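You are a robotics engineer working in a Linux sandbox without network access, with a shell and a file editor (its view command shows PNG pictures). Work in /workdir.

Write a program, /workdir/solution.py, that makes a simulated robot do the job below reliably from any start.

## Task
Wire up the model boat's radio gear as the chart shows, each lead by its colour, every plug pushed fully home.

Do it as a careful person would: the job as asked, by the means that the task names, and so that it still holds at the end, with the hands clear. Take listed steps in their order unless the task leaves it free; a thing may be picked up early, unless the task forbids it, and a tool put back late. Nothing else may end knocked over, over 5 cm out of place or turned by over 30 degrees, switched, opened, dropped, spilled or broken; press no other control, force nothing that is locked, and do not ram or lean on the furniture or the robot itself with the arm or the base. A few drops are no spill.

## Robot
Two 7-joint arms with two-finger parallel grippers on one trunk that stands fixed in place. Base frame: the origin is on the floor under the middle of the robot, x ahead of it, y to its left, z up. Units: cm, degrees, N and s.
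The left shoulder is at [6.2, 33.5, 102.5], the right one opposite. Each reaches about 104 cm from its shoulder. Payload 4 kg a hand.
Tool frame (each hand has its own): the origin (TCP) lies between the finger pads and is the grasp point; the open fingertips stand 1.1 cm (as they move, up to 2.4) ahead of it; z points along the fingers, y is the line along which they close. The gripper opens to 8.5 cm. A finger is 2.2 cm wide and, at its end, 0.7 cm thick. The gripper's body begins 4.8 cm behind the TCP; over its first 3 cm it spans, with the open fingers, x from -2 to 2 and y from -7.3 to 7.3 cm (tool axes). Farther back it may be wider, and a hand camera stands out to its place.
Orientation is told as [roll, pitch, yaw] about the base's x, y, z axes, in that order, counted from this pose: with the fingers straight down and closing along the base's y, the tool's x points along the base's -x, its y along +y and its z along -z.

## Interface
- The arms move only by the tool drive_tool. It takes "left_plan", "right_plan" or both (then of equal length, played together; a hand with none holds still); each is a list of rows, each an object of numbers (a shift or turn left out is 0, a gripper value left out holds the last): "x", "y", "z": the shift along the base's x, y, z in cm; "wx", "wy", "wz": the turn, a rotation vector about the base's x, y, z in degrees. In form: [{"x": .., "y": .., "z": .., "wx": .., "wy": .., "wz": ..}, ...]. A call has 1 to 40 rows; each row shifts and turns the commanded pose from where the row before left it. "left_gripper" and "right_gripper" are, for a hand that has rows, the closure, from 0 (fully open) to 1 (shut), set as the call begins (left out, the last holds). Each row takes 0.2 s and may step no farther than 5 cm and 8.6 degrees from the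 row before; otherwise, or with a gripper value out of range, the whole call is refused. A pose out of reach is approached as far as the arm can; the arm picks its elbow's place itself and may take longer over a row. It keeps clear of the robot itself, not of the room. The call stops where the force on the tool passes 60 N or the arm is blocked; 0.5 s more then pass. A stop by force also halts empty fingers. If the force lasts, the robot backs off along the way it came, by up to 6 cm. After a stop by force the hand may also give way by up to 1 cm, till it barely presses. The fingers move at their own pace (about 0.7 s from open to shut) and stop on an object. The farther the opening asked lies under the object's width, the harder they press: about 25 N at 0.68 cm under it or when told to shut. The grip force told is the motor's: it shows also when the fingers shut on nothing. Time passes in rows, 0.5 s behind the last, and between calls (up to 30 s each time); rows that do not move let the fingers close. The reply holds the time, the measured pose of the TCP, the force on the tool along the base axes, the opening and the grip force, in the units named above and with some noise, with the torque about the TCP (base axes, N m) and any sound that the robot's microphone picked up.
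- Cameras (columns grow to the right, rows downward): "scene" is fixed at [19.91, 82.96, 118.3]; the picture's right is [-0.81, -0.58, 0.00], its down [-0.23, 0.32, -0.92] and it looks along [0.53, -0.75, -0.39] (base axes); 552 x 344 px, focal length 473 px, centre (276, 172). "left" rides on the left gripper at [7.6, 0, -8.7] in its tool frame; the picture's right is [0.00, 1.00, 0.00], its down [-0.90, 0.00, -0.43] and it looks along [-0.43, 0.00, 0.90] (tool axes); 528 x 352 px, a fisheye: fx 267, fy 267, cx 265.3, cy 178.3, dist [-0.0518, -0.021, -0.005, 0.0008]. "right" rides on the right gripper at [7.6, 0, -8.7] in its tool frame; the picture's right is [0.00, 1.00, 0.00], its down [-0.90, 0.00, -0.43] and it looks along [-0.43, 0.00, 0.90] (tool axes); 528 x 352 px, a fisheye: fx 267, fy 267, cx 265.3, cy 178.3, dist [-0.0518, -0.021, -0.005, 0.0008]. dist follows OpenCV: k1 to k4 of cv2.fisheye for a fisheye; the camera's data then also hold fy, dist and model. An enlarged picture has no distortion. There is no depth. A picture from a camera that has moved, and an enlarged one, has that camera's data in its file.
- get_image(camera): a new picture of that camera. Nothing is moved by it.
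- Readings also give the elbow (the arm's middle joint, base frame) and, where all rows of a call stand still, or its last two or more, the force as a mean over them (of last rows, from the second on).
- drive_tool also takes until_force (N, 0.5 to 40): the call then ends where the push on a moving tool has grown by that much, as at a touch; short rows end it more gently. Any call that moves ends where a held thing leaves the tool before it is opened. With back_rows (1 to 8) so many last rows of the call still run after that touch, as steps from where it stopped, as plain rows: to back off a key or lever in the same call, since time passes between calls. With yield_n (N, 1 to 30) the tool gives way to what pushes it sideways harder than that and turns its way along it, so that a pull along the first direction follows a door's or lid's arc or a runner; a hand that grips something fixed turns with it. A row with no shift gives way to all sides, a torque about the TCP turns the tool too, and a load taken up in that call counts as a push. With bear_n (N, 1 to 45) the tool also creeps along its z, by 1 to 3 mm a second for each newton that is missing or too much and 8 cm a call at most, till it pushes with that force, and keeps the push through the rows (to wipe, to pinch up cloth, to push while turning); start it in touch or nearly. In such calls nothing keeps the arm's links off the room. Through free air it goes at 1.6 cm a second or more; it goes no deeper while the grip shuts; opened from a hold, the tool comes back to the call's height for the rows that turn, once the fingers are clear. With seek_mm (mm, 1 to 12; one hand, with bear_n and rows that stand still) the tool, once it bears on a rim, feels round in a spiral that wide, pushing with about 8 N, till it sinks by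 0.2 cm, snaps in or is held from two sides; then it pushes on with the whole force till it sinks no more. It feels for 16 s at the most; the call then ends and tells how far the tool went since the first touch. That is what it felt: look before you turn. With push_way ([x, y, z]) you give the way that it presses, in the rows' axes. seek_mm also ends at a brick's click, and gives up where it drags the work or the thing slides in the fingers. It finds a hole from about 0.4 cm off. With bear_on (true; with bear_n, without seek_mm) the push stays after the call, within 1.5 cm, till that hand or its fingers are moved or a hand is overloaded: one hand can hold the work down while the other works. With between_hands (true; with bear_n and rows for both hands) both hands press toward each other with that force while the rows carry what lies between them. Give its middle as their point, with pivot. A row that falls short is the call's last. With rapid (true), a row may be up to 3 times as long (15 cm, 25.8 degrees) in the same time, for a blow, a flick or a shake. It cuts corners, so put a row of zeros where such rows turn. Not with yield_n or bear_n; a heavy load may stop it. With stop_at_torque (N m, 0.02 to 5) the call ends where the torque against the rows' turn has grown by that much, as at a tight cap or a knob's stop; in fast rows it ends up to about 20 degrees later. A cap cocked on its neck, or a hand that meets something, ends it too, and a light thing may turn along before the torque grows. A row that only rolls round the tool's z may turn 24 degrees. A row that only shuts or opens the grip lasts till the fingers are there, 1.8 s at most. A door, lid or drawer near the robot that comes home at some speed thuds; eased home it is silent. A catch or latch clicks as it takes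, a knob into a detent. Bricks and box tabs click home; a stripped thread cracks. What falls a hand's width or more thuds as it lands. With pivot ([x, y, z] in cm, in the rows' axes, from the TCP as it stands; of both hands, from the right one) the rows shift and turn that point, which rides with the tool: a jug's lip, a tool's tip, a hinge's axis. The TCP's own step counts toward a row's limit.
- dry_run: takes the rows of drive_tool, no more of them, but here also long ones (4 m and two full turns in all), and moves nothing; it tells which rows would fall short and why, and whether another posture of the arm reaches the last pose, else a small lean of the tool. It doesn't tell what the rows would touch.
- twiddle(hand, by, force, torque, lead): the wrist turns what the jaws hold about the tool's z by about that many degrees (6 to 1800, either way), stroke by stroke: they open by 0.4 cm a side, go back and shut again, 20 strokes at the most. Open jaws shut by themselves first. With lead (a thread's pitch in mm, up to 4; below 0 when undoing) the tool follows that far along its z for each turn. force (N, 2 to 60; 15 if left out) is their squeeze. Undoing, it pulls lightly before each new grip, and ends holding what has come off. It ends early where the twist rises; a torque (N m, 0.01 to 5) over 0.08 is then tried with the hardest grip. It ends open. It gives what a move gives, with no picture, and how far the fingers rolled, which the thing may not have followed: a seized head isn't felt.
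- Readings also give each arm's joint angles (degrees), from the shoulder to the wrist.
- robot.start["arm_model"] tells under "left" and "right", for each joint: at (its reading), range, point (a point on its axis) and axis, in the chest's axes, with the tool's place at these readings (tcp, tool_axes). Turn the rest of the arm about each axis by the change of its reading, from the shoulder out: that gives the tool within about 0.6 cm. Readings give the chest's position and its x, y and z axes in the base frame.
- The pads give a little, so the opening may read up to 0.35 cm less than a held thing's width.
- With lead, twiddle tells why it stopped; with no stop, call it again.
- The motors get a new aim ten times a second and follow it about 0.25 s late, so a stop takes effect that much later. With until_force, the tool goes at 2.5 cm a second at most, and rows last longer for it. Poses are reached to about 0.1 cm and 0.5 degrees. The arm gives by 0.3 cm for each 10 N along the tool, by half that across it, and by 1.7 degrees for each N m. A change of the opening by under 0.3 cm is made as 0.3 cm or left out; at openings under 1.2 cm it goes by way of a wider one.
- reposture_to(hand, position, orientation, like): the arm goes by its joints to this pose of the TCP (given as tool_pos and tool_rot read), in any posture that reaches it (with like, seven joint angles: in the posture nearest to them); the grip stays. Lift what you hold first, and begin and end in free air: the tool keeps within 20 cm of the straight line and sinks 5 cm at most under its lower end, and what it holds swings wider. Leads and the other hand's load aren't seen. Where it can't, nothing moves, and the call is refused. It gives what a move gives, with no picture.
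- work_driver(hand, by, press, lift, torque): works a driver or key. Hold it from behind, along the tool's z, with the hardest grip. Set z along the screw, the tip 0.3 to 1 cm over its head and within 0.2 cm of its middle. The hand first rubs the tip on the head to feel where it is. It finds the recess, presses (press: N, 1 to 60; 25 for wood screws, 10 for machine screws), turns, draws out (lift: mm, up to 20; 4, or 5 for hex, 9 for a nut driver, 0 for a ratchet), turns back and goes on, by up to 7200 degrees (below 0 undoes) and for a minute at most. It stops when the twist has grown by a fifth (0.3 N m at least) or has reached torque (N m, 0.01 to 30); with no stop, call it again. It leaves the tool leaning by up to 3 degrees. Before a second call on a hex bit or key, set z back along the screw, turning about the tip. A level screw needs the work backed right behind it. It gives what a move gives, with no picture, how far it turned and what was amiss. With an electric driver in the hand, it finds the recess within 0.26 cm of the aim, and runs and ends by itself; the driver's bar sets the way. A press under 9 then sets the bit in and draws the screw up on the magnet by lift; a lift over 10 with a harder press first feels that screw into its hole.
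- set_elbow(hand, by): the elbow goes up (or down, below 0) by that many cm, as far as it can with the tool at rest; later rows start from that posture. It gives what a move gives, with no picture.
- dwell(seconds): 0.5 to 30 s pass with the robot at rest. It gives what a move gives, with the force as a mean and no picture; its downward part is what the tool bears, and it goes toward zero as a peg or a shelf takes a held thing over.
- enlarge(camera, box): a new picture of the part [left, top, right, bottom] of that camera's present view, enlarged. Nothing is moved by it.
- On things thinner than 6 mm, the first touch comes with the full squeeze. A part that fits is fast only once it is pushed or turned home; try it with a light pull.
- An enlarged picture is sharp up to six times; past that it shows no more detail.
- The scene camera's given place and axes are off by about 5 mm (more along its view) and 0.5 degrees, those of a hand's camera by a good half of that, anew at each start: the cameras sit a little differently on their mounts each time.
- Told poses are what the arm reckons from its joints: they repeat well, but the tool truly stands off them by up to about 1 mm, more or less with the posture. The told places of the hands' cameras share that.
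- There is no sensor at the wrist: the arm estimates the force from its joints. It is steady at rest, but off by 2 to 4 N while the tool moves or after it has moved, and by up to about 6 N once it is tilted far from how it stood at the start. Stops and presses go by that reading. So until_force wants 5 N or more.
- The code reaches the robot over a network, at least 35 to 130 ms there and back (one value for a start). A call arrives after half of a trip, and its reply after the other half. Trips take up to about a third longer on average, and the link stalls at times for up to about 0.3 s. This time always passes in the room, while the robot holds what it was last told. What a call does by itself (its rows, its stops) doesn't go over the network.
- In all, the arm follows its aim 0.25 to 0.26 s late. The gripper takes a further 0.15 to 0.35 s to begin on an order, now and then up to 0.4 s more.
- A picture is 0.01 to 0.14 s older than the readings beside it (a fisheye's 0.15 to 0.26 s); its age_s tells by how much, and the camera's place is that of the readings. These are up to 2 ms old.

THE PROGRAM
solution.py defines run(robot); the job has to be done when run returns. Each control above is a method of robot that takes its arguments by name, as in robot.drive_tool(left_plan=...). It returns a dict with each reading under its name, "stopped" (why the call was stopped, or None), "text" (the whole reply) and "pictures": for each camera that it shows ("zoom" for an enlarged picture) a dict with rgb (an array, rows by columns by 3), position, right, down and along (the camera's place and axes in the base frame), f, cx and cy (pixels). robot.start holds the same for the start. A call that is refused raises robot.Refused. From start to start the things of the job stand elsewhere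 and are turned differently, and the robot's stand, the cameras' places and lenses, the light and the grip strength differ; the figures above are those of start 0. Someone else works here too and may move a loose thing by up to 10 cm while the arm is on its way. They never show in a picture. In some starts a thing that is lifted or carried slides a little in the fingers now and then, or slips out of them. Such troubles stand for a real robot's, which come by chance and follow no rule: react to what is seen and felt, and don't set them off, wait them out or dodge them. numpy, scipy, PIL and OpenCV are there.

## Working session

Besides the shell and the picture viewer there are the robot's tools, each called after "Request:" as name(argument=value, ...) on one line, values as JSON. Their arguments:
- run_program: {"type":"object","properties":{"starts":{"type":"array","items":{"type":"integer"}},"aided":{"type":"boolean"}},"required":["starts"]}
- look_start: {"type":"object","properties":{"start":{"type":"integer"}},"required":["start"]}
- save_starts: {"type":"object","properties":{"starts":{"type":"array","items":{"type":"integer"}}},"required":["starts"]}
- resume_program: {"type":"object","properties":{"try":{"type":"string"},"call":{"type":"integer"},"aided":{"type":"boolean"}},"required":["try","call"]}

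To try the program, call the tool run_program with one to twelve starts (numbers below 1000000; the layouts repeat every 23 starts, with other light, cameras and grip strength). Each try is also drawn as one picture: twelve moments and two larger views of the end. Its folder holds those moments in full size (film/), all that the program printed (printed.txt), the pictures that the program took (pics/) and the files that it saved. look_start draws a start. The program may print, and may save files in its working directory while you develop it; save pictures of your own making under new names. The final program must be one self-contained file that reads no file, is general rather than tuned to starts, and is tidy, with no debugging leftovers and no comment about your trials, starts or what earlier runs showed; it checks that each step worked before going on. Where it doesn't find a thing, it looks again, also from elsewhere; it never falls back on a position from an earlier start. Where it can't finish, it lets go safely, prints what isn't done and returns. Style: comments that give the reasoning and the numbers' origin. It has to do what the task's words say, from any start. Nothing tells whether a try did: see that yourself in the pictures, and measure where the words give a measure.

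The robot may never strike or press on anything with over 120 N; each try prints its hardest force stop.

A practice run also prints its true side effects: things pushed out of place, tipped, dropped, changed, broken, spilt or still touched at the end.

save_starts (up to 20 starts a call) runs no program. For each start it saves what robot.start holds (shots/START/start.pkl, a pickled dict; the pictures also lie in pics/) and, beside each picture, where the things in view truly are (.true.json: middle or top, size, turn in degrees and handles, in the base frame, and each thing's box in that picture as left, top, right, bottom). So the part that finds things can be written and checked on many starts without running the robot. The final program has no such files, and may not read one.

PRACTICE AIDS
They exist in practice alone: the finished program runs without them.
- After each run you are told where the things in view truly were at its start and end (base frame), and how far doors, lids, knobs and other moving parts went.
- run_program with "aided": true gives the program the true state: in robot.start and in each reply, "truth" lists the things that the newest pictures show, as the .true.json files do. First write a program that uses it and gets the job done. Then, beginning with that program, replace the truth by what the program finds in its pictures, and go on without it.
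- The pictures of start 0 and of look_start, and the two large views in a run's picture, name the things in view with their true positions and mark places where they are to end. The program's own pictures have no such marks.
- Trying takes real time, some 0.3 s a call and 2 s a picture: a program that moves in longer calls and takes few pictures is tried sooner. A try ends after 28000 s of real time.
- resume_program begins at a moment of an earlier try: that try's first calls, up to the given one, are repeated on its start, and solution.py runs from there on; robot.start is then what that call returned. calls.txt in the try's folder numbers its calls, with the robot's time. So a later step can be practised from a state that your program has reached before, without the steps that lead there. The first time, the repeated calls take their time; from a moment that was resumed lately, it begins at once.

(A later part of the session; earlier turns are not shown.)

```bash
cd /workdir && cat src/d_arms.py src/e_plan.py; cat ev.sh seg.sh
```

```text
# ---------------------------------------------------------------- moving

class Arms:
    """The robot's controls, with the latest readings.

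    A pose is (TCP, yaw, lean), see tool_axes.  Yaw is not wrapped: it counts from the posture
    in which the last joint is in the middle of its range, so a move never winds it past its end.
    """

    def __init__(self, robot):
        self.robot = robot
        self.reading = dict(robot.start)
        self.mounts = dict.fromkeys(HANDS, np.zeros(6))
        self.gains = dict.fromkeys(HANDS, np.ones(3, np.float32))
        self.heard = set()
        # The cameras' told places stand off the tools' by a fixed 1 to 2 mm; all is reckoned in the cameras' terms.
        self.offsets = {h: np.zeros(3) for h in HANDS}
        self.offsets = {h: robot.start["pictures"][h]["position"] - self.tcp(h) - self.axes(h) @ CAMERA_AT for h in HANDS}
        self.shoulder, self.yaw = {}, {}
        chest, chest_axes = np.array(self.reading["chest position"]), np.array(self.reading["chest axes"])
        for hand in HANDS:
            self.shoulder[hand] = chest + np.array(robot.start["arm_model"][hand]["point"][1]) @ chest_axes
            self.count_yaw(hand)
        self.first = {h: (View(robot.start["pictures"][h]), self.tcp(h), self.axes(h)) for h in HANDS}

    def count_yaw(self, hand):
        """With the fingers down the last joint's axis is upright: its angle tells which way the hand has turned."""
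        self.yaw[hand] = self.outward(hand, self.tcp(hand)) - SIDE[hand] * self.joints(hand)[6]
        self.yaw[hand] = self.pose(hand)[1]

    def call(self, control, **arguments):
        try:
            reply = getattr(self.robot, control)(**arguments)
        except self.robot.Refused as refusal:
            raise Setback(f"{control} was refused: {refusal}")
        self.reading.update(reply)
        self.heard |= {sound for line in reply["text"].splitlines() if line.startswith("heard:") for sound in ("snap", "pop") if sound in line}
        for hand in HANDS:
            self.yaw[hand] = self.pose(hand)[1]
        trace(control, arguments, reply)  #DBG
        return reply

    def tcp(self, hand):
        return self.reading[hand + "_tool_pos"] + self.offsets[hand]

    def axes(self, hand):
        turn = Rotation.from_euler("xyz", self.reading[hand + "_tool_rot"], degrees=True)
        return turn.as_matrix() @ np.diag([-1.0, 1.0, -1.0])

    def gap(self, hand):
        return self.reading[hand + "_finger_gap"]

    def force(self, hand):
        return np.array(self.reading[hand + "_force"], float)

    def joints(self, hand):
        return self.reading[hand + "_joint angles"]

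    def pose(self, hand):
        axes = self.axes(hand)
        yaw = self.yaw[hand] + wrap(bearing(axes[:, 1]) + 90 - self.yaw[hand])
        return self.tcp(hand), yaw, np.degrees(np.arctan2(axes[:, 2] @ heading(yaw), -axes[2, 2]))

    def outward(self, hand, point):
        """The bearing of a point from the shoulder."""
        return bearing(point - self.shoulder[hand])

    def stretch(self, hand, pose):
        """How far the wrist is from the shoulder in this pose."""
        return np.linalg.norm(pose[0] - WRIST_TO_TCP * tool_axes(*pose[1:])[:, 2] - self.shoulder[hand])

    def within_reach(self, hand, tips, axes):
        """These tool axes, tipped about the fingertips toward the shoulder if the arm is too short."""
        way, length = tips - self.shoulder[hand], WRIST_TO_TCP + FINGERTIP
        far = np.linalg.norm(way)
        widest = np.arccos(np.clip((far ** 2 + length ** 2 - ARM_LENGTH ** 2) / (2 * far * length), -1, 1))
        excess = np.arccos(axes[:, 2] @ way / far) - widest
        return axes if excess <= 0 else Rotation.from_rotvec(excess * unit(np.cross(axes[:, 2], way))).as_matrix() @ axes

    def unfolded(self, hand, tips, yaw, lean, side):
        """This yaw, turned to that side of the arm as far as it takes to keep the elbow off its end."""
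        for _ in range(40):
            if np.linalg.norm(tips - (WRIST_TO_TCP + FINGERTIP) * tool_axes(yaw, lean)[:, 2] - self.shoulder[hand]) < ARM_FOLDED:
                yaw += side
        return yaw

    def rows(self, hand, poses, step):
        """Rows through these poses, on which the fingertips go along straight lines."""
        rows = []
        last, at, axes = self.pose(hand), self.tcp(hand), self.axes(hand)
        side = 1 if poses[-1][1] + last[1] > 2 * self.outward(hand, at) else -1
        for pose in poses:
            ends = [np.r_[fingertips(p), p[1:]] for p in (last, pose)]
            span = ends[1] - ends[0]
            count = int(max(1, np.ceil(np.linalg.norm(span[:3]) / step), np.ceil(np.linalg.norm(span[3:]) / 7.0)))
            for k in range(1, count + 1):
                now = ends[0] + span * k / count
                next_axes = self.within_reach(hand, now[:3], tool_axes(self.unfolded(hand, now[:3], *now[3:], side), now[4]))
                next_at = now[:3] - FINGERTIP * next_axes[:, 2]
                row = np.r_[next_at - at, Rotation.from_matrix(next_axes @ axes.T).as_rotvec(degrees=True)]
                parts = int(np.linalg.norm(row[3:]) / 8.5) + 1  # a row may turn by 8.6 degrees at most
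                rows += [row / parts] * parts
                at, axes = next_at, next_axes
            last = pose
        return rows

    def move(self, paths, gap=None, step=3.0, **options):
        """Drive the hands along their paths ({hand: poses}); returns why it stopped, or None.

        Two still rows at the end let the hand come to rest, since a picture is up to 0.26 s old.
        Twenty rows turn by less than half a turn, so the yaw's count is kept from call to call.
        """
        plans = {hand: self.rows(hand, poses, step) for hand, poses in paths.items()}
        length = max(map(len, plans.values())) + 2
        for first in range(0, length, 20):
            arguments = {hand + "_plan": plan((rows + [()] * length)[first:min(first + 20, length)])
                         for hand, rows in plans.items()}
            if gap is not None:
                arguments.update({hand + "_gripper": closure(gap) for hand in plans})
            stopped = self.call("drive_tool", **arguments, **options)["stopped"]
            if stopped:
                return stopped
        return None

    def is_at(self, hand, pose):
        return np.linalg.norm(self.tcp(hand) + FINGERTIP * self.axes(hand)[:, 2] - fingertips(pose)) < 1.0

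    def go(self, hand, *poses, **options):
        """Move one hand through free air, and see that it arrived."""
        stopped = self.move({hand: poses}, **options)
        if stopped or not self.is_at(hand, poses[-1]):
            raise Setback(f"the {hand} hand did not get there ({stopped or 'out of reach'})")

    def step(self, hand, rows, **options):
        """Plain rows.  They go on from the pose last commanded, which under a load is not the one measured."""
        return self.call("drive_tool", **{hand + "_plan": plan(rows)}, **options)["stopped"]

    def grip(self, hand, gap):
        self.step(hand, [()], **{hand + "_gripper": closure(gap)})

    def reposture(self, hand, pose):
        """Go by the joints to this pose in free air, with the elbow up and neither shoulder nor wrist flipped."""
        turn = Rotation.from_matrix(tool_axes(*pose[1:]) @ np.diag([-1.0, 1.0, -1.0]))
        with suppress(Setback):  # a refusal moves nothing, and the posture may still do
            self.call("reposture_to", hand=hand, position=list(pose[0] - self.offsets[hand]), orientation=list(turn.as_euler("xyz", degrees=True)),
                      like=[0, 30, 0, 80, 0, 70, float(np.clip(-SIDE[hand] * pose[1], -150, 150))])
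            self.count_yaw(hand)

    def settle_posture(self, hand):
        """From a flipped posture the swing to the sockets would run a joint into its end."""
        joints = self.joints(hand)
        if joints[1] < 0 or abs(joints[2]) > 110 or abs(joints[4]) > 100 or joints[5] < 0:
            self.reposture(hand, self.pose(hand))

    def picture(self, hand, box=None):
        reply = self.call("get_image", camera=hand) if box is None else self.call("enlarge", camera=hand, box=box)
        view = View(reply["pictures"][hand if box is None else "zoom"], self.mounts[hand])
        view.gain = self.gains[hand]
        self.offsets[hand] += 0.3 * (view.told_at - self.tcp(hand) - self.axes(hand) @ CAMERA_AT)  # averages out the rounding
        return view

    def picture_of(self, hand, spot, half):
        """An enlarged picture that shows about `half` to each side of `spot`."""
        view, at, axes = self.first[hand]
        spot = at + axes @ ((spot - self.tcp(hand)) @ self.axes(hand))  # as if the hand were still there
        size = min(view.focal[0] * np.arctan(half / np.linalg.norm(spot - view.at)), 170)
        middle = np.clip(view.project(spot), size + 1, np.array(view.rgb.shape[1::-1]) - size - 1)
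        return self.picture(hand, [int(v) for v in (*(middle - size), *(middle + size))])


def plan(rows):
    return [dict(zip(("x", "y", "z", "wx", "wy", "wz"), map(float, row))) for row in rows]


def looking_at(target, distance, yaw, lean, sight=ABOVE_FINGERS):
    """The pose from which a hand's camera has `target` on this line of sight."""
    return target - tool_axes(yaw, lean) @ (CAMERA_AT + distance * sight), yaw, lean


def fingertips(pose):
    return pose[0] + FINGERTIP * tool_axes(*pose[1:])[:, 2]


def raised(pose, by):
    return pose[0] + by * UP, pose[1], pose[2]


def drawn_back(pose, by):
    return pose[0] - by * tool_axes(*pose[1:])[:, 2], pose[1], pose[2]


# ---------------------------------------------------------------- planning

def hand_points(gap):
    """Points all over the hand, too close for the aerial to pass between, in the tool frame."""
    points = []
    for z in np.arange(FINGERTIP, -8.0, -0.7):
        width = np.interp(z, [-6.7, -2.0, 0.0, 1.4, FINGERTIP], [7.2, gap / 2 + 3.6, gap / 2 + 1.4, gap / 2 + 1.1, gap / 2 + 0.7])
        half = PAD_HALF if z > -1.4 else 2.0
        inner = gap / 2 if z > -4.8 else 0.4
        points += [(x, sign * y, z) for x in np.linspace(-half, half, int(2.5 * half) + 1) for sign in (-1, 1)
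                   for y in np.linspace(inner, width, int(1.2 * (width - inner)) + 2)]
    points += [(*(4.0 * heading(a)[:2]), z) for a in np.arange(0.0, 360, 24) for z in np.arange(-8.0, -32, -2)]
    for x, z in (((6, 9.4), (-8.2, -11.6)), ((3.5, 7.3), (-14, -17)), ((-6, -3), (-8.3, -12))):  # camera and housings
        points += [(a, b, c) for a in np.linspace(*x, 3) for b in (-2.2, -1.1, 0, 1.1, 2.2) for c in np.linspace(*z, 3)]
    return np.array(points)


OPEN_HAND, SHUT_HAND = hand_points(APPROACH_GAP), hand_points(2 * BARREL_RADIUS)


class Hold:
    """A plug in the tool frame: the middle of its barrel, and its tilt.

    At tilt 0 the plug lies square to the fingers; above 0 they lean toward the pin.
    """

    def __init__(self, at, tilt):
        self.at, self.tilt = np.array(at, float), tilt
        self.pin = np.array([-np.cos(np.radians(tilt)), 0.0, np.sin(np.radians(tilt))])
        self.ahead = self.at[0] / self.pin[0]  # of the pads' middle, about which the plug can swivel
        self.pivot = self.at - self.ahead * self.pin

    @staticmethod
    def of(plug, pose):
        """The hold that closing the jaws in this pose gives: they centre and align the plug."""
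        return Hold((plug.at - pose[0]) @ tool_axes(*pose[1:]) * [1, 0, 1], plug.pitch - pose[2])

    def swivelled(self, tilt):
        return Hold(self.pivot + self.ahead * Hold(self.at, tilt).pin, tilt)

    def lowered(self, by, pose):
        """The hold that looks the same to the camera, but has the plug lower by this much in this pose."""
        sight = self.at + BARREL_HALF * self.pin - CAMERA_AT
        return Hold(self.at - by * sight / (tool_axes(*pose[1:]) @ sight)[2], self.tilt)

    def pose(self, at, yaw, pitch):
        """The hand's pose that has the plug's middle at `at`."""
        return at - tool_axes(yaw, pitch - self.tilt) @ self.at, yaw, pitch - self.tilt

    def tip(self, colour, pose):
        """Where the pin's tip is with the hand in this pose."""
        return pose[0] + tool_axes(*pose[1:]) @ (self.at + (BARREL_HALF + PIN_LENGTH[colour in POWER_LEADS]) * self.pin)

    def on_tip(self, colour, tip, yaw, lean):
        """The hand's pose that has the pin's tip at `tip`."""
        return tip - self.tip(colour, (0.0, yaw, lean)), yaw, lean

    def is_firm(self):
        """Enough barrel is in the pads, and enough stands out for them to stay clear of the module."""
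        free = BARREL_HALF - (np.array([-PAD_HALF, 0, FINGERTIP]) - self.at) @ self.pin
        return 0.05 < free < 1.4 and self.pivot[2] < FINGERTIP + 0.05


class Planner:
    """Chooses grasps, places to swivel a plug or lay it down, and the way to hold it over a socket."""

    def __init__(self, arms, board, filled):
        self.arms, self.board, self.filled = arms, board, filled
        self.loose = []  # the plugs last seen lying about

    def boxes(self, but=None):
        """All plugs except `but`, as boxes like the fixtures."""
        boxes = [(-0.65, 0.65, y - 0.65, y + 0.65, top + BARREL_HALF + RELIEF_END) for y, top in map(SOCKETS.get, self.filled)]
        return boxes + [(x - 0.55, x + 0.55, y - 0.55, y + 0.55, z + BARREL_RADIUS) for plug in self.loose
                        if but is None or np.linalg.norm(plug.at - but.at) > 1.0
                        for t in (-0.8, 0, 0.8) for x, y, z in [self.board.to_board(plug.at + t * plug.pin)]]

    def room(self, pose, but=None, points=OPEN_HAND):
        """The least distance of the hand from anything but the table, on its last 5 cm to this pose."""
        axes = tool_axes(*pose[1:])
        points = np.concatenate([pose[0] + 0.2 * UP + points @ axes.T - by * axes[:, 2] for by in (0.0, 2.3, 5.0)])
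        low = points[:, 2] < self.board.table + 12  # higher up there is only the chart
        return min(self.board.clearance(points[low], self.boxes(but)).min(initial=9.0), self.board.off_chart(points).min())

    def hold(self, plug, tilt, aside=0.0, deepest=DEEPEST):
        """The deepest hold at this tilt that what the plug lies on allows."""
        lean = np.radians(plug.pitch - tilt)
        height = plug.at[2] + 0.4 * np.sin(np.radians(plug.pitch)) - self.board.floor(plug.at) - 0.04
        beyond = np.clip((height - PAD_HALF * abs(np.sin(lean))) / max(np.cos(lean), 0.3), 0.0, deepest)
        behind = 0.3 + 0.26 * beyond  # at the best tilt that leaves 0.55 cm of the barrel free below the pads
        return Hold(np.array([0.0, aside, FINGERTIP - beyond]) + behind * Hold(np.zeros(3), tilt).pin, tilt)

    def grasp(self, hand, plug, hold):
        """The hand's pose for this hold, with the yaw inside the last joint's range."""
        outward = self.arms.outward(hand, plug.at)
        return hold.pose(plug.at, outward + np.clip(wrap(plug.yaw - outward), -YAW_RANGE, YAW_RANGE), plug.pitch)

    def reaches(self, hand, pose):
        return abs(pose[2]) < 55 and ARM_FOLDED < self.arms.stretch(hand, pose) < ARM_LENGTH - 0.2

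    def best_hold(self, hand, plug, costs=TILT_COST, asides=(0.0, -0.45, 0.45, -0.85, 0.85, -1.25, 1.25), deepest=DEEPEST):
        """The cheapest hold that the hand can take, and its cost; no hold if there is none.

        Next to an obstacle the plug is taken off the middle of the jaws.  More than 0.45 cm off, a
        finger has to come down beside it first and then shove it over.
        """
        best = np.inf, None
        for cost, tilt, aside in sorted((cost + 9 * aside ** 2, tilt, aside) for tilt, cost in costs.items() for aside in asides):
            if cost >= best[0]:
                break
            hold = self.hold(plug, tilt, aside, deepest)
            pose = self.grasp(hand, plug, hold)
            if self.reaches(hand, pose):
                room = self.room(pose, plug)
                if abs(aside) > 0.5 and room > 0.15:
                    room = min(room, self.room(raised(self.grasp(hand, plug, self.hold(plug, tilt, np.sign(aside) * 0.45)), 1.2), plug))
                cost += 16 * max(0.0, 0.55 - room)
                if room > 0.15 and cost < best[0]:
                    best = cost, hold
        return best

    def wall(self, hand, colour, hold, near):
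        """Where on a module's back face to swivel a plug: the place for its pin's tip, the hand's yaw and its lean.

        The steeper the plug stands, the better the wall's push turns it: under 31 degrees it would rather slide.
        But the more the hand leans, the nearer it comes to the plugs that are already in.
        """
        places = []
        for middle, half, top, _ in MODULES:
            for y in np.arange(middle - half + 0.9, middle + half - 0.8, 0.7):
                tip = self.board.to_base([MODULE_X[1], y, top - 1.0])
                if abs(y - near) < 13 and self.board.clearance(tip + 1.6 * self.board.axes[:, 0]) > 1.0:
                    places += [(abs(y - near) + 0.1 * abs(yaw - 0.6 * self.arms.outward(hand, tip)) + 0.04 * (lean + hold.tilt - 46) ** 2,
                                tip, self.board.yaw + yaw, lean) for yaw in (-18, 0, 18) for lean in (40, 46, 52, 58) if lean + hold.tilt > 31]
        best = np.inf, None
        for cost, tip, yaw, lean in sorted(places, key=lambda place: place[0]):
            if cost >= best[0]:
                break
            poses = [hold.on_tip(colour, tip + 1.2 * heading(yaw), yaw, lean), hold.swivelled(BEST_TILT + 6).on_tip(colour, tip, yaw, lean)]
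            if ARM_FOLDED + 1 < self.arms.stretch(hand, raised(poses[1], 3.0)) and self.arms.stretch(hand, poses[0]) < ARM_LENGTH - 1:
                room = min(self.room(raised(pose, -0.2), points=SHUT_HAND) for pose in poses)
                cost += 14 * max(0.0, 0.7 - room)
                if room > 0.15 and cost < best[0]:
                    best = cost, (tip, yaw, lean)
        if best[1] is None:
            raise Setback("there is no room to turn the plug in the fingers")
        return best[1]

    def past_loops(self, pose):
        """How far behind a grasp the fingers have to come down, so as not to catch a wired lead's loop."""
        x, y, _ = self.board.to_board(fingertips(pose))
        spans = [[SOCKETS[s][0] for s in pair] for pair in CHART.values() if self.filled.issuperset(pair)]
        overhung = x > BOARD_BACK and any(min(span) - 5 < y < max(span) + 5 for span in spans)
        return overhung * max(0.0, LOOP_REACH + 2 - x)

    def stays_clear(self, plug, socket, margin=0.0):
        """Will this plug stay off the board's edge when its mate goes into that socket?"""
        x, y, _ = self.board.to_board(plug.at)
        return x > CLEAR_BEHIND + margin and np.hypot(x, y - SOCKETS[socket][0]) > CLEAR_REACH + margin

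    def open_place(self, plug, anchor, cords, fits):
        """The plug as it should be laid down: on bare table, easy to take, and where its cord leaves it in peace.

        `anchor` is the tail of its plugged-in mate, if any; `fits` tells whether a place will do otherwise.
        """
        y = self.board.to_board(plug.at if anchor is None else anchor)[1]
        # `cords` leaves out this lead, so the first stretch of the mate's cord counts with the plugs.
        others = [p.at - behind * p.pin for p in self.loose if np.linalg.norm(p.at - plug.at) > 1.0
                  for behind in ((0, 4, 8) if p.colour == plug.colour else (0,))]
        options = []
        for at in self.board.to_base(lattice(np.arange(14.5, 21, 1.0), np.clip(y + np.arange(-18.0, 19, 1.5), -44, 46), BARREL_RADIUS)):
            natural = plug.yaw if anchor is None else bearing(anchor - at)
            for turn in (-30, 0, 30):
                laid = Plug(plug.colour, [*at, natural + turn, 0.0])
                moved = np.linalg.norm(at - plug.at)
                pull = 0.0 if anchor is None else abs(np.linalg.norm((anchor - at)[:2]) - SLACK_REACH)
                crowd = max([0.0] + [4.5 - np.linalg.norm(other - at) for other in others])
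                taking = min([40] + [TILT_COST[tilt] for tilt in (14, 0, -8, -15) for hand in HANDS
                                     if self.reaches(hand, self.grasp(hand, laid, self.hold(laid, tilt + 3)))])
                # With neither end plugged in, a lead that is laid across another would be dragged along with that.
                crosses = anchor is None and cords.query(np.linspace(plug.at, at - 6 * laid.pin, 40)[:, :2])[0].min() < 0.3
                options.append((0.4 * moved + 4 * max(0.0, 3 - moved) + 1.5 * pull + 4 * crowd + taking + 0.06 * abs(turn)
                                + 30 * clutter(laid, cords, True) + 8 * crosses, laid))
        for _, laid in sorted(options, key=lambda option: option[0]):
            if fits(laid) and any(self.best_hold(hand, laid, asides=(0.0,))[0] < 12 for hand in HANDS):
                return laid
        raise Setback(f"there is no free place for the {plug.colour} plug")

    def socket_yaw(self, hand, socket, hold):
        """From which side to hold the plug over a socket: clear of its neighbours, the elbow not folded up."""
        top = self.board.socket(socket)

        def cost(yaw):
            seated = hold.pose(top + BARREL_HALF * UP, yaw, 90.0)
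            folded = max(0.0, ARM_FOLDED + 2.5 - self.arms.stretch(hand, raised(seated, 7.0)))
            x, y, _ = self.board.to_board(seated[0] + OPEN_HAND @ tool_axes(*seated[1:]).T).T
            beside = min([9.0] + [np.hypot(x, y - SOCKETS[s][0]).min() - BARREL_RADIUS for s in self.filled if s != socket])
            return 10 * folded + 60 * max(0.0, 0.7 - beside) + 0.2 * abs(yaw - 0.6 * self.arms.outward(hand, top))

        return min(self.board.yaw + np.arange(-28.0, 29.0, 4.0), key=cost)


def clutter(plug, cords, with_middle=False):
    """Share of the patches where the fingertips come down (and where the plug is to lie) that a cord crosses."""
    offsets = lattice([-0.6, 0.35, 1.3], [-1.9, -1.3, 1.3, 1.9])
    if with_middle:
        offsets = np.r_[offsets, lattice(np.linspace(-2.4, 2.0, 6), [0.0])]
    spots = plug.at + offsets[:, :1] * heading(plug.yaw) + offsets[:, 1:] * heading(plug.yaw + 90)
    return np.mean(cords.query(spots[:, :2])[0] < 0.33)
#!/bin/bash
# ev.sh run : events
grep -v '^  <' runs/$1/log.txt | grep -E "CONNECT|SHIFT|LAYOUT|WAIT|REPLUG|SETBACK|FETCH|NEARER|UNSEEN|POP|flipped|trouble|pinch|shoulder|INSPECT" | sed 's/\[(\[.*//; s/   */ /g; s/\[ /[/g' | cut -c1-${2:-125}
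#!/bin/bash
# seg.sh run from to [width]: log between call numbers, compact
awk -v a=$2 -v b=$3 '{match($0,/[0-9]+/); n=substr($0,RSTART,RLENGTH)+0; if(n>=a&&n<=b)print}' runs/$1/log.txt | grep -v "^\[[0-9]*\]    \(red\|orange\|blue\|yellow\|green\|white\) " | sed -E 's/ J \[.*\] el [0-9]*//; s/> [0-9.]+ drive /> /; s/stopped in row [0-9]+ \([a-z]+ hand\): (the force on the tool changed.*)?/STOP /; s/ +/ /g; s/\[ /[/g; s/, /,/g' | cut -c1-${4:-130}
```

```bash
cd /workdir && grep -E "seats|INSPECT|REPLUG|shown" runs/028_start47/log.txt | cut -c1-400; ./seg.sh 028_start47 1016 1200 200 | tail -80; tail -5 runs/028_start47/calls.txt
```

```text
[644]   shown {'RECEIVER SPEED': 2, 'CONTROLLER SIGNAL': 2}
[644] INSPECT {'RECEIVER SPEED', 'CONTROLLER SIGNAL'}
[725]   shown {'CONTROLLER SIGNAL': 2}
[725] INSPECT {'CONTROLLER SIGNAL'}
[824]   shown {'CONTROLLER SIGNAL': 2}
[824] INSPECT {'CONTROLLER SIGNAL'}
[934]   seats right {'MAST LIGHT IN': (-0.06, 0.47), 'SERVO IN': (-0.09, 0.49), 'RECEIVER LIGHT': (-0.09, 0.49), 'RECEIVER RUDDER': (-0.12, 0.49), 'RECEIVER SPEED': (-0.09, 0.5)}
[953]   seats left {'BATTERY OUT': (0.06, 0.48), 'FUSE IN': (0.12, 0.38), 'FUSE OUT': (-0.03, 0.47), 'CONTROLLER POWER': (0.03, 0.57), 'CONTROLLER MOTOR': (-0.0, 0.37), 'CONTROLLER SIGNAL': (0.36, 0.52), 'MOTOR IN': (0.06, 0.56)}
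[954] INSPECT proud {'CONTROLLER SIGNAL'}
[959]   shown {}
[959] INSPECT set()
[959] REPLUG CONTROLLER SIGNAL
[1000]   seats left {'BATTERY OUT': (0.06, 0.47), 'FUSE IN': (0.12, 0.38), 'FUSE OUT': (-0.0, 0.47), 'CONTROLLER POWER': (0.03, 0.57), 'CONTROLLER MOTOR': (0.06, 0.28), 'CONTROLLER SIGNAL': (0.06, 0.67), 'MOTOR IN': (0.09, 0.56)}
[1015]   seats right {'MAST LIGHT IN': (-0.09, 0.44), 'SERVO IN': (-0.12, 0.47), 'RECEIVER LIGHT': (-0.06, 0.55), 'RECEIVER RUDDER': (-0.09, 0.5), 'RECEIVER SPEED': (-0.06, 0.51)}
[1016] INSPECT proud {'CONTROLLER MOTOR'}
[1022]   shown {}
[1022] INSPECT set()
[1022] REPLUG CONTROLLER MOTOR
 <1016> r n=6 [46.89,-6.8,97.57] [-0.3,-25.1,1.5] F [1.0,-1.2,-0.1] g 8.51 0.0 
[1016] INSPECT proud {'CONTROLLER MOTOR'}
 <1017> r n=20 [49.6,-38.56,102.37] [0.0,-0.2,-126.7] F [-0.2,-0.3,-0.1] g 8.51 0.0 
 <1018> r n=10 [49.93,-51.94,103.96] [0.0,10.0,179.7] F [0.8,-1.3,-1.8] g 8.51 0.1 
 <1019> l n=16 [58.72,13.11,93.14] [0.3,19.9,167.5] F [0.0,1.6,0.0] g 8.51 0.2 
 <1021> l n=6 [52.23,21.73,93.18] [-0.1,20.3,167.4] F [0.1,1.9,-1.4] g 8.51 0.1 
[1022] shown {}
[1022] INSPECT set()
[1022] REPLUG CONTROLLER MOTOR
 <1023> l n=11 [66.78,12.59,97.31] [0.1,8.1,161.1] F [0.2,1.2,-0.1] g 8.51 0.0 
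 <1024> 1783.9 set_e l n=0 [66.78,12.61,97.34] [0.1,8.1,161.2] F [0.1,1.2,0.0] g 8.51 0.0 
 <1025> l n=10 [63.3,13.87,96.6] [-0.4,59.9,160.9] F [-1.6,1.2,-0.7] g 8.51 0.0 
 <1026> l n=7 [55.97,13.56,90.05] [0.8,75.0,170.5] F [-1.6,2.2,-0.1] g 8.51 0.1 
 <1027> l n=20 [56.76,13.59,80.88] [-0.6,75.3,167.7] F [-2.4,2.2,-0.7] g 2.56 0.0 
 <1028> l n=7 [58.73,13.14,80.34] [-0.6,75.2,167.7] F [-3.7,0.9,-1.0] g 2.56 0.1 
 <1029> l n=1 [58.75,13.2,80.38] [-0.8,75.3,167.1] F [-1.4,3.5,0.7] g 1.28 28.7 
 <1030> l n=6 [58.83,13.13,82.71] [-1.1,74.9,166.8] F [-2.4,2.3,-1.4] g 1.28 29.0 ['heard: pop']
 <1031> l n=5 [60.99,12.39,87.16] [1.1,74.7,169.0] F [-1.3,4.8,-5.8] g 1.28 29.0 
 <1032> l n=3 [60.81,13.03,87.96] [0.8,73.4,168.8] F [-2.1,5.0,-10.2] g 1.28 28.9 
[1033] hold 0.51 [-0.37 0. 2.16] 15.0 => [-0.56 0.02 2.22] 15.5 
 <1034> l n=4 [59.7,12.85,85.99] [-2.1,73.3,165.9] F [-0.9,2.7,-1.4] g 1.28 28.9 
 <1035> l n=12 [59.73,12.88,82.02] [0.4,73.3,168.3] F [-0.5,1.2,-0.7] g 1.28 29.1 
 <1036> l n=10 [59.69,12.89,81.37] [0.4,72.9,167.8] F [-1.2,1.4,0.8] g 1.28 28.7 STOP 
 <1037> l n=1 [59.69,12.89,81.37] [0.4,72.9,167.8] F [-1.0,1.3,0.6] g 1.28 28.6 
[1038] hold 0.39 [-0.56 0.02 2.22] 15.5 => [-0.18 0.02 2.15] 24.6 
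[1038] hole None low 0.18 [-0.7 0.02 2.38] F [-1. 1.3 0.6]
 <1039> l n=2 [59.66,12.88,81.84] [0.3,72.8,167.8] F [-0.8,2.6,-1.0] g 1.28 28.0 
 <1040> l n=4 [59.69,12.87,85.9] [0.4,72.9,167.9] F [-2.0,1.8,0.3] g 1.28 29.2 
 <1041> l n=5 [60.77,13.08,91.1] [-0.3,73.0,167.8] F [-1.5,2.6,-0.9] g 1.28 29.0 ['heard: pop']
[1042] hold 0.56 [-0.7 0.02 2.38] 15.5 => [-0.69 0.03 2.37] 14.9 
 <1043> l n=6 [57.17,13.48,85.77] [-0.2,73.5,167.4] F [-0.8,1.8,-1.0] g 1.28 28.8 
 <1044> l n=16 [59.71,12.95,82.21] [-0.1,73.5,167.9] F [-1.8,2.7,-1.1] g 1.28 28.8 
 <1045> l n=10 [59.57,12.99,81.36] [-0.1,73.9,167.4] F [-3.0,2.4,0.5] g 1.28 28.4 STOP 
 <1046> l n=1 [59.57,12.99,81.36] [-0.1,73.9,167.4] F [-2.8,2.5,0.3] g 1.28 28.8 
[1047] hold 0.54 [-0.69 0.03 2.37] 14.9 => [-0.64 0.04 2.34] 14.3 
[1047] hole None low 0.08 [-0.7 0.04 2.42] F [-2.8 2.5 0.3]
 <1048> l n=2 [59.61,12.9,81.91] [-0.1,73.8,167.5] F [-1.4,2.5,-1.0] g 1.28 29.3 
 <1049> l n=4 [59.61,12.88,85.91] [0.0,73.4,167.5] F [-1.6,2.9,-0.1] g 1.28 29.1 
 <1050> l n=6 [61.74,13.18,91.52] [0.2,74.3,168.1] F [-2.0,2.0,-1.4] g 1.28 28.7 
[1051] hold 0.56 [-0.7 0.04 2.42] 14.3 => [-0.72 0.02 2.42] 14.6 
 <1052> l n=5 [62.44,12.27,85.9] [0.1,73.6,168.0] F [-2.2,1.3,-0.9] g 1.28 29.2 
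 <1053> l n=16 [59.6,12.94,82.16] [0.2,74.0,168.1] F [-1.6,2.8,-1.3] g 1.28 29.2 
 <1054> l n=10 [59.6,12.92,81.35] [0.3,74.1,168.2] F [-0.9,3.1,1.7] g 1.28 29.1 STOP 
 <1055> l n=1 [59.6,12.92,81.35] [0.2,74.1,168.1] F [-0.5,3.0,1.3] g 1.28 29.0 
[1056] hold 0.56 [-0.72 0.02 2.42] 14.6 => [-0.7 0.03 2.39] 12.3 
[1056] hole [0.04 0.12 0. ] low 0.01 [-0.71 0.03 2.4 ] F [-0.5 3. 1.3]
 <1057> l n=2 [59.59,12.94,81.83] [0.2,74.0,168.1] F [-1.0,2.4,-0.4] g 1.28 29.1 
 <1058> l n=4 [58.78,13.22,81.89] [-0.4,76.3,167.5] F [-2.3,2.8,-1.1] g 1.28 29.0 
 <1059> l n=9 [58.73,13.24,81.04] [-0.4,76.7,167.5] F [-1.2,2.2,1.7] g 1.28 28.9 STOP 
 <1060> l n=1 [58.73,13.24,81.04] [-0.4,76.7,167.5] F [-0.8,2.1,2.0] g 1.28 28.9 
[1060] first [0. -0.01 -0.32] 
 <1061> l n=6 [58.66,13.25,80.27] [-0.4,77.8,167.7] F [-2.1,4.4,18.5] g 1.28 29.2 ['heard: snap']
[1061] push {'pop','snap'} [0. -0. -1.05] 90.1 
 <1062> l n=2 [58.7,13.24,80.3] [-0.6,77.0,167.6] F [-1.0,2.9,7.9] g 1.28 28.5 
 <1063> l n=1 [58.69,13.24,80.28] [-0.6,77.0,167.5] F [-2.2,2.7,-0.1] g 2.48 0.1 
 <1064> l n=6 [54.99,13.94,80.72] [-0.6,76.3,167.5] F [-0.7,2.9,-1.9] g 2.48 0.1 
 <1065> l n=14 [58.71,12.58,95.96] [0.1,11.7,158.1] F [-0.7,1.5,-1.7] g 2.48 0.0 
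 <1066> l n=17 [49.93,51.94,103.9] [0.0,9.8,-179.8] F [0.0,2.5,-0.6] g 2.48 0.0 
1062 1842.6 s drive_tool
1063 1844.2 s drive_tool
1064 1846.0 s drive_tool
1065 1850.0 s drive_tool
1066 1854.0 s drive_tool
```

View /workdir/runs/028_start47/film.png

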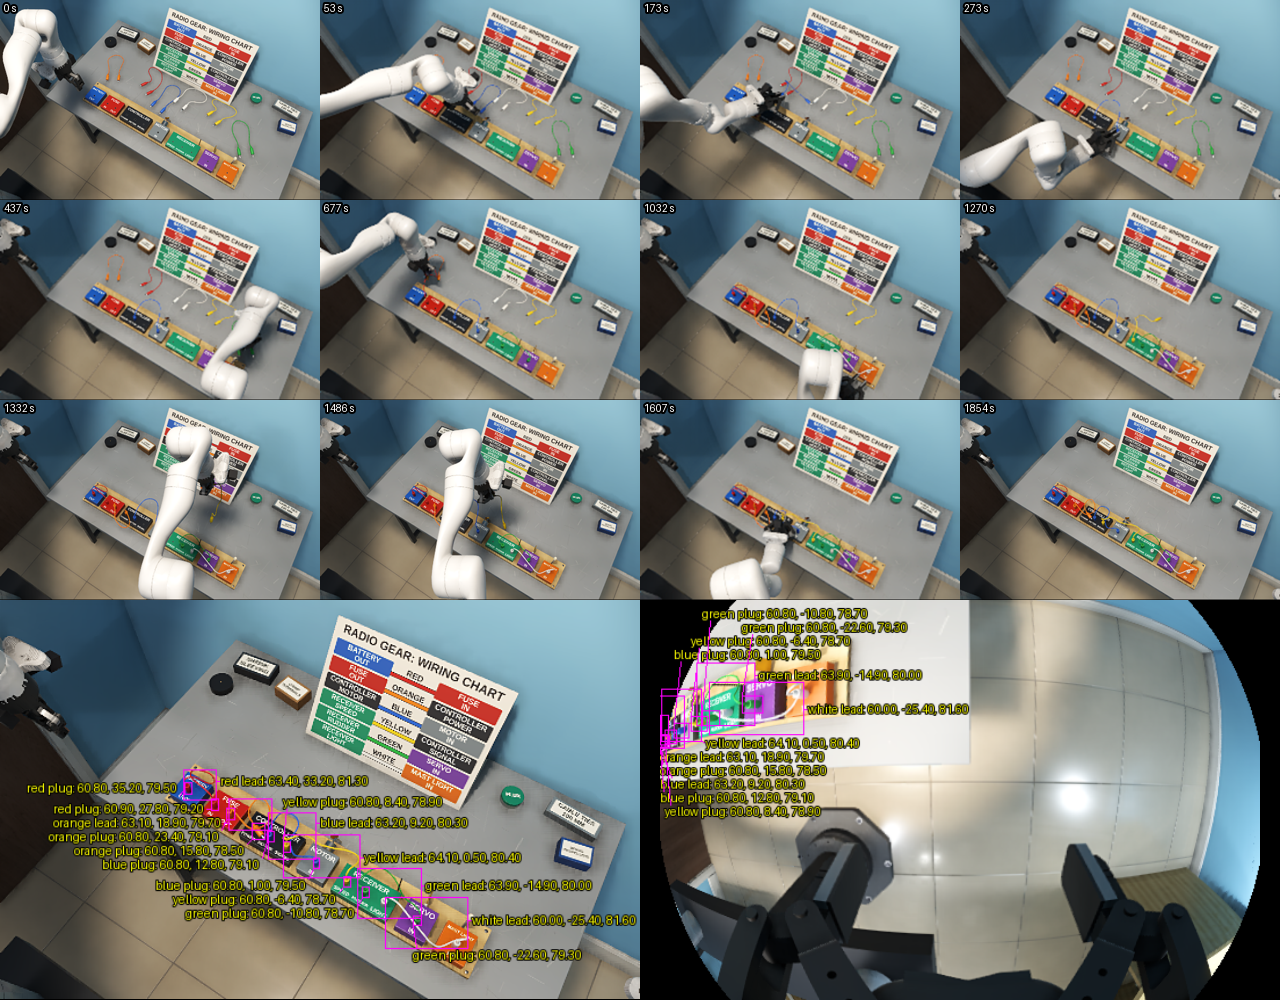

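```bash
cd /workdir && cat pv.py | head -30; ls runs/028_start47/pics | tail -40; python3 pv.py 4 300 028_start47 992 994 996 1020 1033 1038 1042 1056
```

```text
import sys,re,glob,cv2,numpy as np,json
def files(run):
    moves={int(m) for m in re.findall(r'^  <(\d+)>',open(f'runs/{run}/log.txt').read(),re.M)}
    txt=open(f'runs/{run}/log.txt').read()
    moves|={int(m)-1 for m in re.findall(r'^\[(\d+)\] hang',txt,re.M)} if run.startswith('013') else set()
    fs=[f for f in sorted(glob.glob(f'runs/{run}/pics/*.png'),key=lambda f:int(f.split('/')[-1].split('_')[0])) if '/000_' not in f]
    ns=[n for n in range(1,3000) if n not in moves][:len(fs)]
    return dict(zip(ns,fs))
def pic(run,n):
    f=files(run)[n]; d=json.load(open(f[:-4]+'.json')); d['rgb']=cv2.imread(f)[:,:,::-1].copy(); return d
def montage(ims,cols,out='v/a.png'):
    rows=[np.hstack(ims[i:i+cols]) for i in range(0,len(ims),cols)]
    W=max(r.shape[1] for r in rows)
    cv2.imwrite(out,np.vstack([np.pad(r,((0,0),(0,W-r.shape[1]),(0,0))) for r in rows]))
def tile(im,H,label):
    s=H/im.shape[0]; im=cv2.resize(im,None,fx=s,fy=s,interpolation=cv2.INTER_CUBIC if s>1 else cv2.INTER_AREA)
    cv2.putText(im,label,(3,14),0,0.5,(0,255,255),1); return im
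if __name__=='__main__':
    cols,H=int(sys.argv[1]),int(sys.argv[2]); ims=[]
    for a in sys.argv[3:]:
        if '_' in a: run=a; F=files(run); continue
        n=max(k for k in F if k<=int(a))
        ims.append(tile(cv2.imread(F[n]),H,f'{run[4:]}:{n}'))
    montage(ims,cols)
912_scene.json
912_scene.png
916_scene.json
916_scene.png
917_zoom.json
917_zoom.png
919_zoom.json
919_zoom.png
921_zoom.json
921_zoom.png
927_zoom.json
927_zoom.png
932_zoom.json
932_zoom.png
943_zoom.json
943_zoom.png
945_zoom.json
945_zoom.png
947_zoom.json
947_zoom.png
951_zoom.json
951_zoom.png
956_zoom.json
956_zoom.png
963_zoom.json
963_zoom.png
969_zoom.json
969_zoom.png
983_zoom.json
983_zoom.png
985_zoom.json
985_zoom.png
987_zoom.json
987_zoom.png
989_zoom.json
989_zoom.png
991_zoom.json
991_zoom.png
998_zoom.json
998_zoom.png
```

View /workdir/v/a.png

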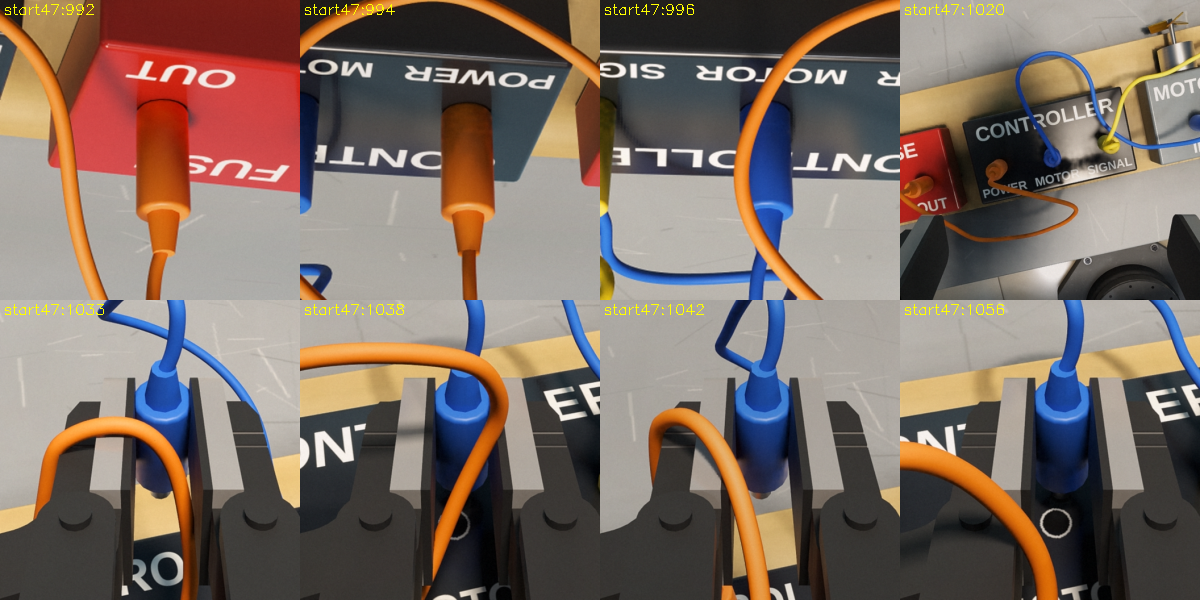

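```bash
cd /workdir && ./seg.sh 028_start47 891 925 170; echo ...; ./seg.sh 028_start47 959 987 170
```

```text
[891] option left [77.45 -13.26 75.03 175.31 17.8 ] None inf clutter 0.0
[891] option right [77.45 -13.26 75.03 175.31 17.8 ] (22,array([-0.47,0. ,1.79])) 3.0 clutter 0.0
[891] CONNECT yellow CONTROLLER SIGNAL right [77.45 -13.26 75.03 175.31 17.8 ] 22 []
 <892> r n=20 [76.48,-15.91,94.51] [5.8,-3.7,-38.2] F [0.3,-0.1,-1.8] g 2.48 0.1 
 <893> r n=10 [76.53,-13.19,86.32] [0.1,-4.8,-4.4] F [1.3,0.7,-0.6] g 2.48 0.1 
 <894> r n=16 [76.48,-13.1,80.42] [-0.2,-4.0,-4.9] F [0.4,-0.7,0.0] g 2.48 0.1 
[895] close 0.97 [-0.1 0.04 0. -0.12 -0. ]
 <896> r n=6 [76.55,-13.08,78.57] [0.5,-4.1,-4.9] F [1.5,-0.3,0.6] g 2.48 0.0 
 <897> r n=10 [76.62,-13.1,76.74] [-0.2,-3.9,-4.9] F [0.5,1.2,1.3] g 2.48 0.1 
[897] touch -0.06
 <898> r n=1 [76.68,-13.01,76.76] [-0.2,-4.0,-4.5] F [1.3,-0.4,0.1] g 1.28 29.1 
 <899> r n=8 [76.66,-13.1,79.8] [-0.2,-4.0,-4.5] F [0.6,-0.2,-1.2] g 1.28 28.9 
[900] hold 0.53 [-0.45 -0. 1.81] 21.8 => [-0.35 0.03 1.82] 27.6 
 <901> r n=7 [75.25,-9.65,87.34] [0.4,-4.9,-4.6] F [0.8,0.6,-0.8] g 1.28 29.2 
 <902> r n=20 [70.06,3.26,89.05] [0.2,7.4,-142.8] F [1.2,-0.2,-0.5] g 1.28 28.6 
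 <903> r n=3 [69.81,3.9,89.19] [0.0,8.0,-150.0] F [1.5,-0.7,-0.9] g 1.28 29.0 
 <904> 1597.8 set_e r n=0 [69.81,3.9,89.19] [0.0,7.9,-150.0] F [1.6,-0.7,-0.8] g 1.28 28.8 
 <905> r n=10 [66.8,2.16,88.61] [0.2,60.0,-149.7] F [1.1,-3.9,-2.2] g 1.28 28.8 
 <906> r n=6 [61.5,7.81,88.46] [-0.2,60.9,-156.4] F [-0.3,-4.4,0.0] g 1.28 29.1 
[907] hold 0.6 [-0.35 0.03 1.82] 27.6 => [-0.62 0.05 1.87] 21.0 
 <908> r n=4 [60.22,8.19,86.36] [0.1,67.2,-156.1] F [1.7,-4.0,-2.0] g 1.28 28.7 
 <909> r n=11 [60.25,8.14,82.57] [-0.2,67.7,-156.3] F [1.3,-4.0,-0.9] g 1.28 28.4 
 <910> r n=10 [60.24,8.19,81.75] [0.8,67.7,-155.5] F [1.0,-4.5,-0.5] g 1.28 28.8 STOP 
 <911> r n=1 [60.24,8.19,81.75] [0.8,67.7,-155.5] F [1.2,-4.4,-0.7] g 1.28 28.6 
[912] hold 0.6 [-0.62 0.05 1.87] 21.0 => [-0.61 0.04 1.88] 20.6 
[912] hole [0.02 -0.05 0. ] low -0.05 [-0.57 0.04 1.83] F [1.2 -4.4 -0.7]
 <913> r n=2 [60.22,8.17,82.25] [0.8,67.7,-155.5] F [1.1,-5.1,-0.7] g 1.28 28.9 
 <914> r n=4 [59.52,7.74,82.29] [0.8,67.7,-155.5] F [0.5,-4.0,-1.7] g 1.28 28.9 
 <915> r n=10 [59.51,7.72,81.11] [-0.6,68.0,-156.8] F [2.2,-3.6,-4.5] g 1.28 28.8 STOP 
 <916> r n=1 [59.53,7.73,81.23] [-0.4,68.0,-156.7] F [1.9,-4.9,-4.8] g 1.28 28.3 
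[916] first [0.04 -0.03 -0.61] 
 <917> r n=6 [59.39,7.68,80.48] [-1.3,70.3,-157.8] F [1.3,-7.3,18.0] g 1.28 28.6 
[917] push set() [0.04 -0.02 -1.3 ] 90.9 
 <918> r n=6 [59.37,7.66,80.46] [-1.5,70.9,-157.8] F [0.8,-6.2,22.3] g 1.28 28.5 
[918] push set() [0.06 -0.02 -1.31] 91.5 
 <919> r n=6 [59.66,7.75,80.52] [-1.7,65.9,-157.9] F [1.1,-7.4,21.3] g 1.28 28.7 ['heard: snap']
[919] push {'snap'} [0.04 -0.07 -1.37] 86.5 
 <920> r n=2 [59.71,7.78,80.55] [-1.3,64.9,-157.4] F [0.3,-6.6,11.3] g 1.28 28.7 
 <921> r n=1 [59.69,7.8,80.67] [-0.9,65.2,-157.1] F [0.4,-5.2,-0.9] g 2.52 0.0 
 <922> r n=6 [56.27,6.23,80.32] [-0.4,63.7,-156.5] F [4.1,-0.4,-1.2] g 2.52 0.0 
 <923> r n=14 [59.19,8.58,95.93] [-0.2,11.6,-141.9] F [-0.3,-0.8,-0.7] g 2.56 0.1 
 <924> r n=20 [47.82,-25.8,97.75] [0.3,-25.0,-23.0] F [0.3,-0.2,0.4] g 8.51 0.2 
 <925> r n=6 [47.88,-25.81,85.76] [-0.2,-25.2,-22.4] F [1.8,-0.1,0.2] g 8.51 0.0 
...
[959] shown {}
[959] INSPECT set()
[959] REPLUG CONTROLLER SIGNAL
 <960> l n=11 [66.85,8.18,97.41] [0.0,7.8,157.3] F [0.4,0.8,-1.3] g 8.51 0.1 
 <961> 1683.7 set_e l n=0 [66.84,8.19,97.43] [0.0,7.8,157.3] F [0.4,0.8,-1.3] g 8.51 0.0 
 <962> l n=10 [63.31,9.63,96.61] [0.0,60.1,157.3] F [-0.2,0.4,0.3] g 8.51 0.1 
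 <963> l n=7 [56.14,9.61,90.12] [-0.4,74.9,163.3] F [-2.1,1.7,-1.3] g 8.51 0.0 
 <964> l n=20 [56.45,9.53,80.89] [0.3,75.2,164.4] F [-1.9,2.0,-0.8] g 2.52 0.1 
 <965> l n=8 [58.87,8.77,80.18] [0.3,75.2,164.4] F [-2.1,0.7,-0.4] g 2.52 0.0 
 <966> l n=1 [58.93,8.92,80.26] [-0.4,75.2,163.9] F [-0.8,3.7,0.1] g 1.28 29.2 
 <967> l n=6 [58.87,8.71,82.62] [0.4,75.2,164.5] F [-1.6,2.3,-1.0] g 1.28 28.9 ['heard: pop']
 <968> l n=5 [61.05,7.78,87.27] [0.4,75.2,164.5] F [-1.8,1.7,-0.6] g 1.28 28.5 
 <969> l n=3 [60.87,8.78,88.07] [-0.8,73.6,162.9] F [-1.0,1.7,-0.7] g 1.28 28.4 
[970] hold 0.63 [-0.37 0. 2.16] 15.0 => [-0.21 0.06 2.11] 12.7 
 <971> l n=4 [59.68,8.58,85.72] [0.3,75.6,164.5] F [-1.2,1.5,-0.1] g 1.28 28.6 
 <972> l n=11 [59.82,8.6,81.9] [0.5,75.6,164.1] F [-1.0,2.1,-0.6] g 1.28 28.7 
 <973> l n=10 [59.7,8.56,81.34] [-1.0,76.3,162.7] F [-2.0,1.1,-0.9] g 1.28 28.5 STOP 
 <974> l n=1 [59.7,8.56,81.35] [-1.1,76.3,162.7] F [-1.8,1.1,-1.1] g 1.28 28.7 
[975] hold 0.57 [-0.21 0.06 2.11] 12.7 => [-0.26 0.04 2.12] 12.1 
[975] hole [0.06 0.14 0. ] low 0.17 [-0.4 0.04 2.29] F [-1.8 1.1 -1.1]
 <976> l n=2 [59.68,8.56,81.83] [-1.1,76.3,162.7] F [-1.7,2.5,0.6] g 1.28 28.8 
 <977> l n=4 [58.92,9.03,81.89] [1.3,76.2,165.0] F [-1.7,3.2,-0.7] g 1.28 28.7 
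 <978> l n=10 [58.84,8.96,80.48] [0.1,77.2,164.3] F [-0.9,2.0,0.2] g 1.28 29.0 STOP 
 <979> l n=1 [58.84,8.96,80.49] [0.1,77.2,164.3] F [-0.9,2.0,-0.4] g 1.28 28.7 
[979] first [0.05 -0.04 -0.93] 
 <980> l n=6 [58.79,8.97,79.86] [0.6,78.5,164.9] F [-3.3,3.8,20.4] g 1.28 28.6 ['heard: snap']
[980] push {'snap'} [0.08 -0.05 -1.51] 90.6 
 <981> l n=2 [58.84,8.95,79.9] [0.7,77.2,165.0] F [-2.0,3.2,7.0] g 1.28 29.2 
 <982> l n=1 [58.84,8.95,79.9] [0.8,77.2,165.1] F [-2.0,2.8,-0.8] g 2.48 0.0 
 <983> l n=6 [55.17,9.93,80.24] [0.7,76.4,165.0] F [-1.7,2.8,-0.3] g 2.48 0.1 
 <984> l n=14 [58.83,8.27,95.9] [0.2,12.2,154.3] F [0.6,1.9,-0.6] g 2.48 0.0 
 <985> l n=20 [48.41,28.9,98.1] [0.1,-25.5,26.9] F [0.5,2.6,-0.7] g 8.51 0.2 
 <986> l n=1 [48.42,28.89,98.08] [0.1,-25.5,27.0] F [0.5,2.6,-0.7] g 8.51 0.1 
 <987> l n=7 [48.45,28.93,86.1] [-0.4,-24.9,26.8] F [-0.3,2.6,-0.1] g 8.51 0.0 
```

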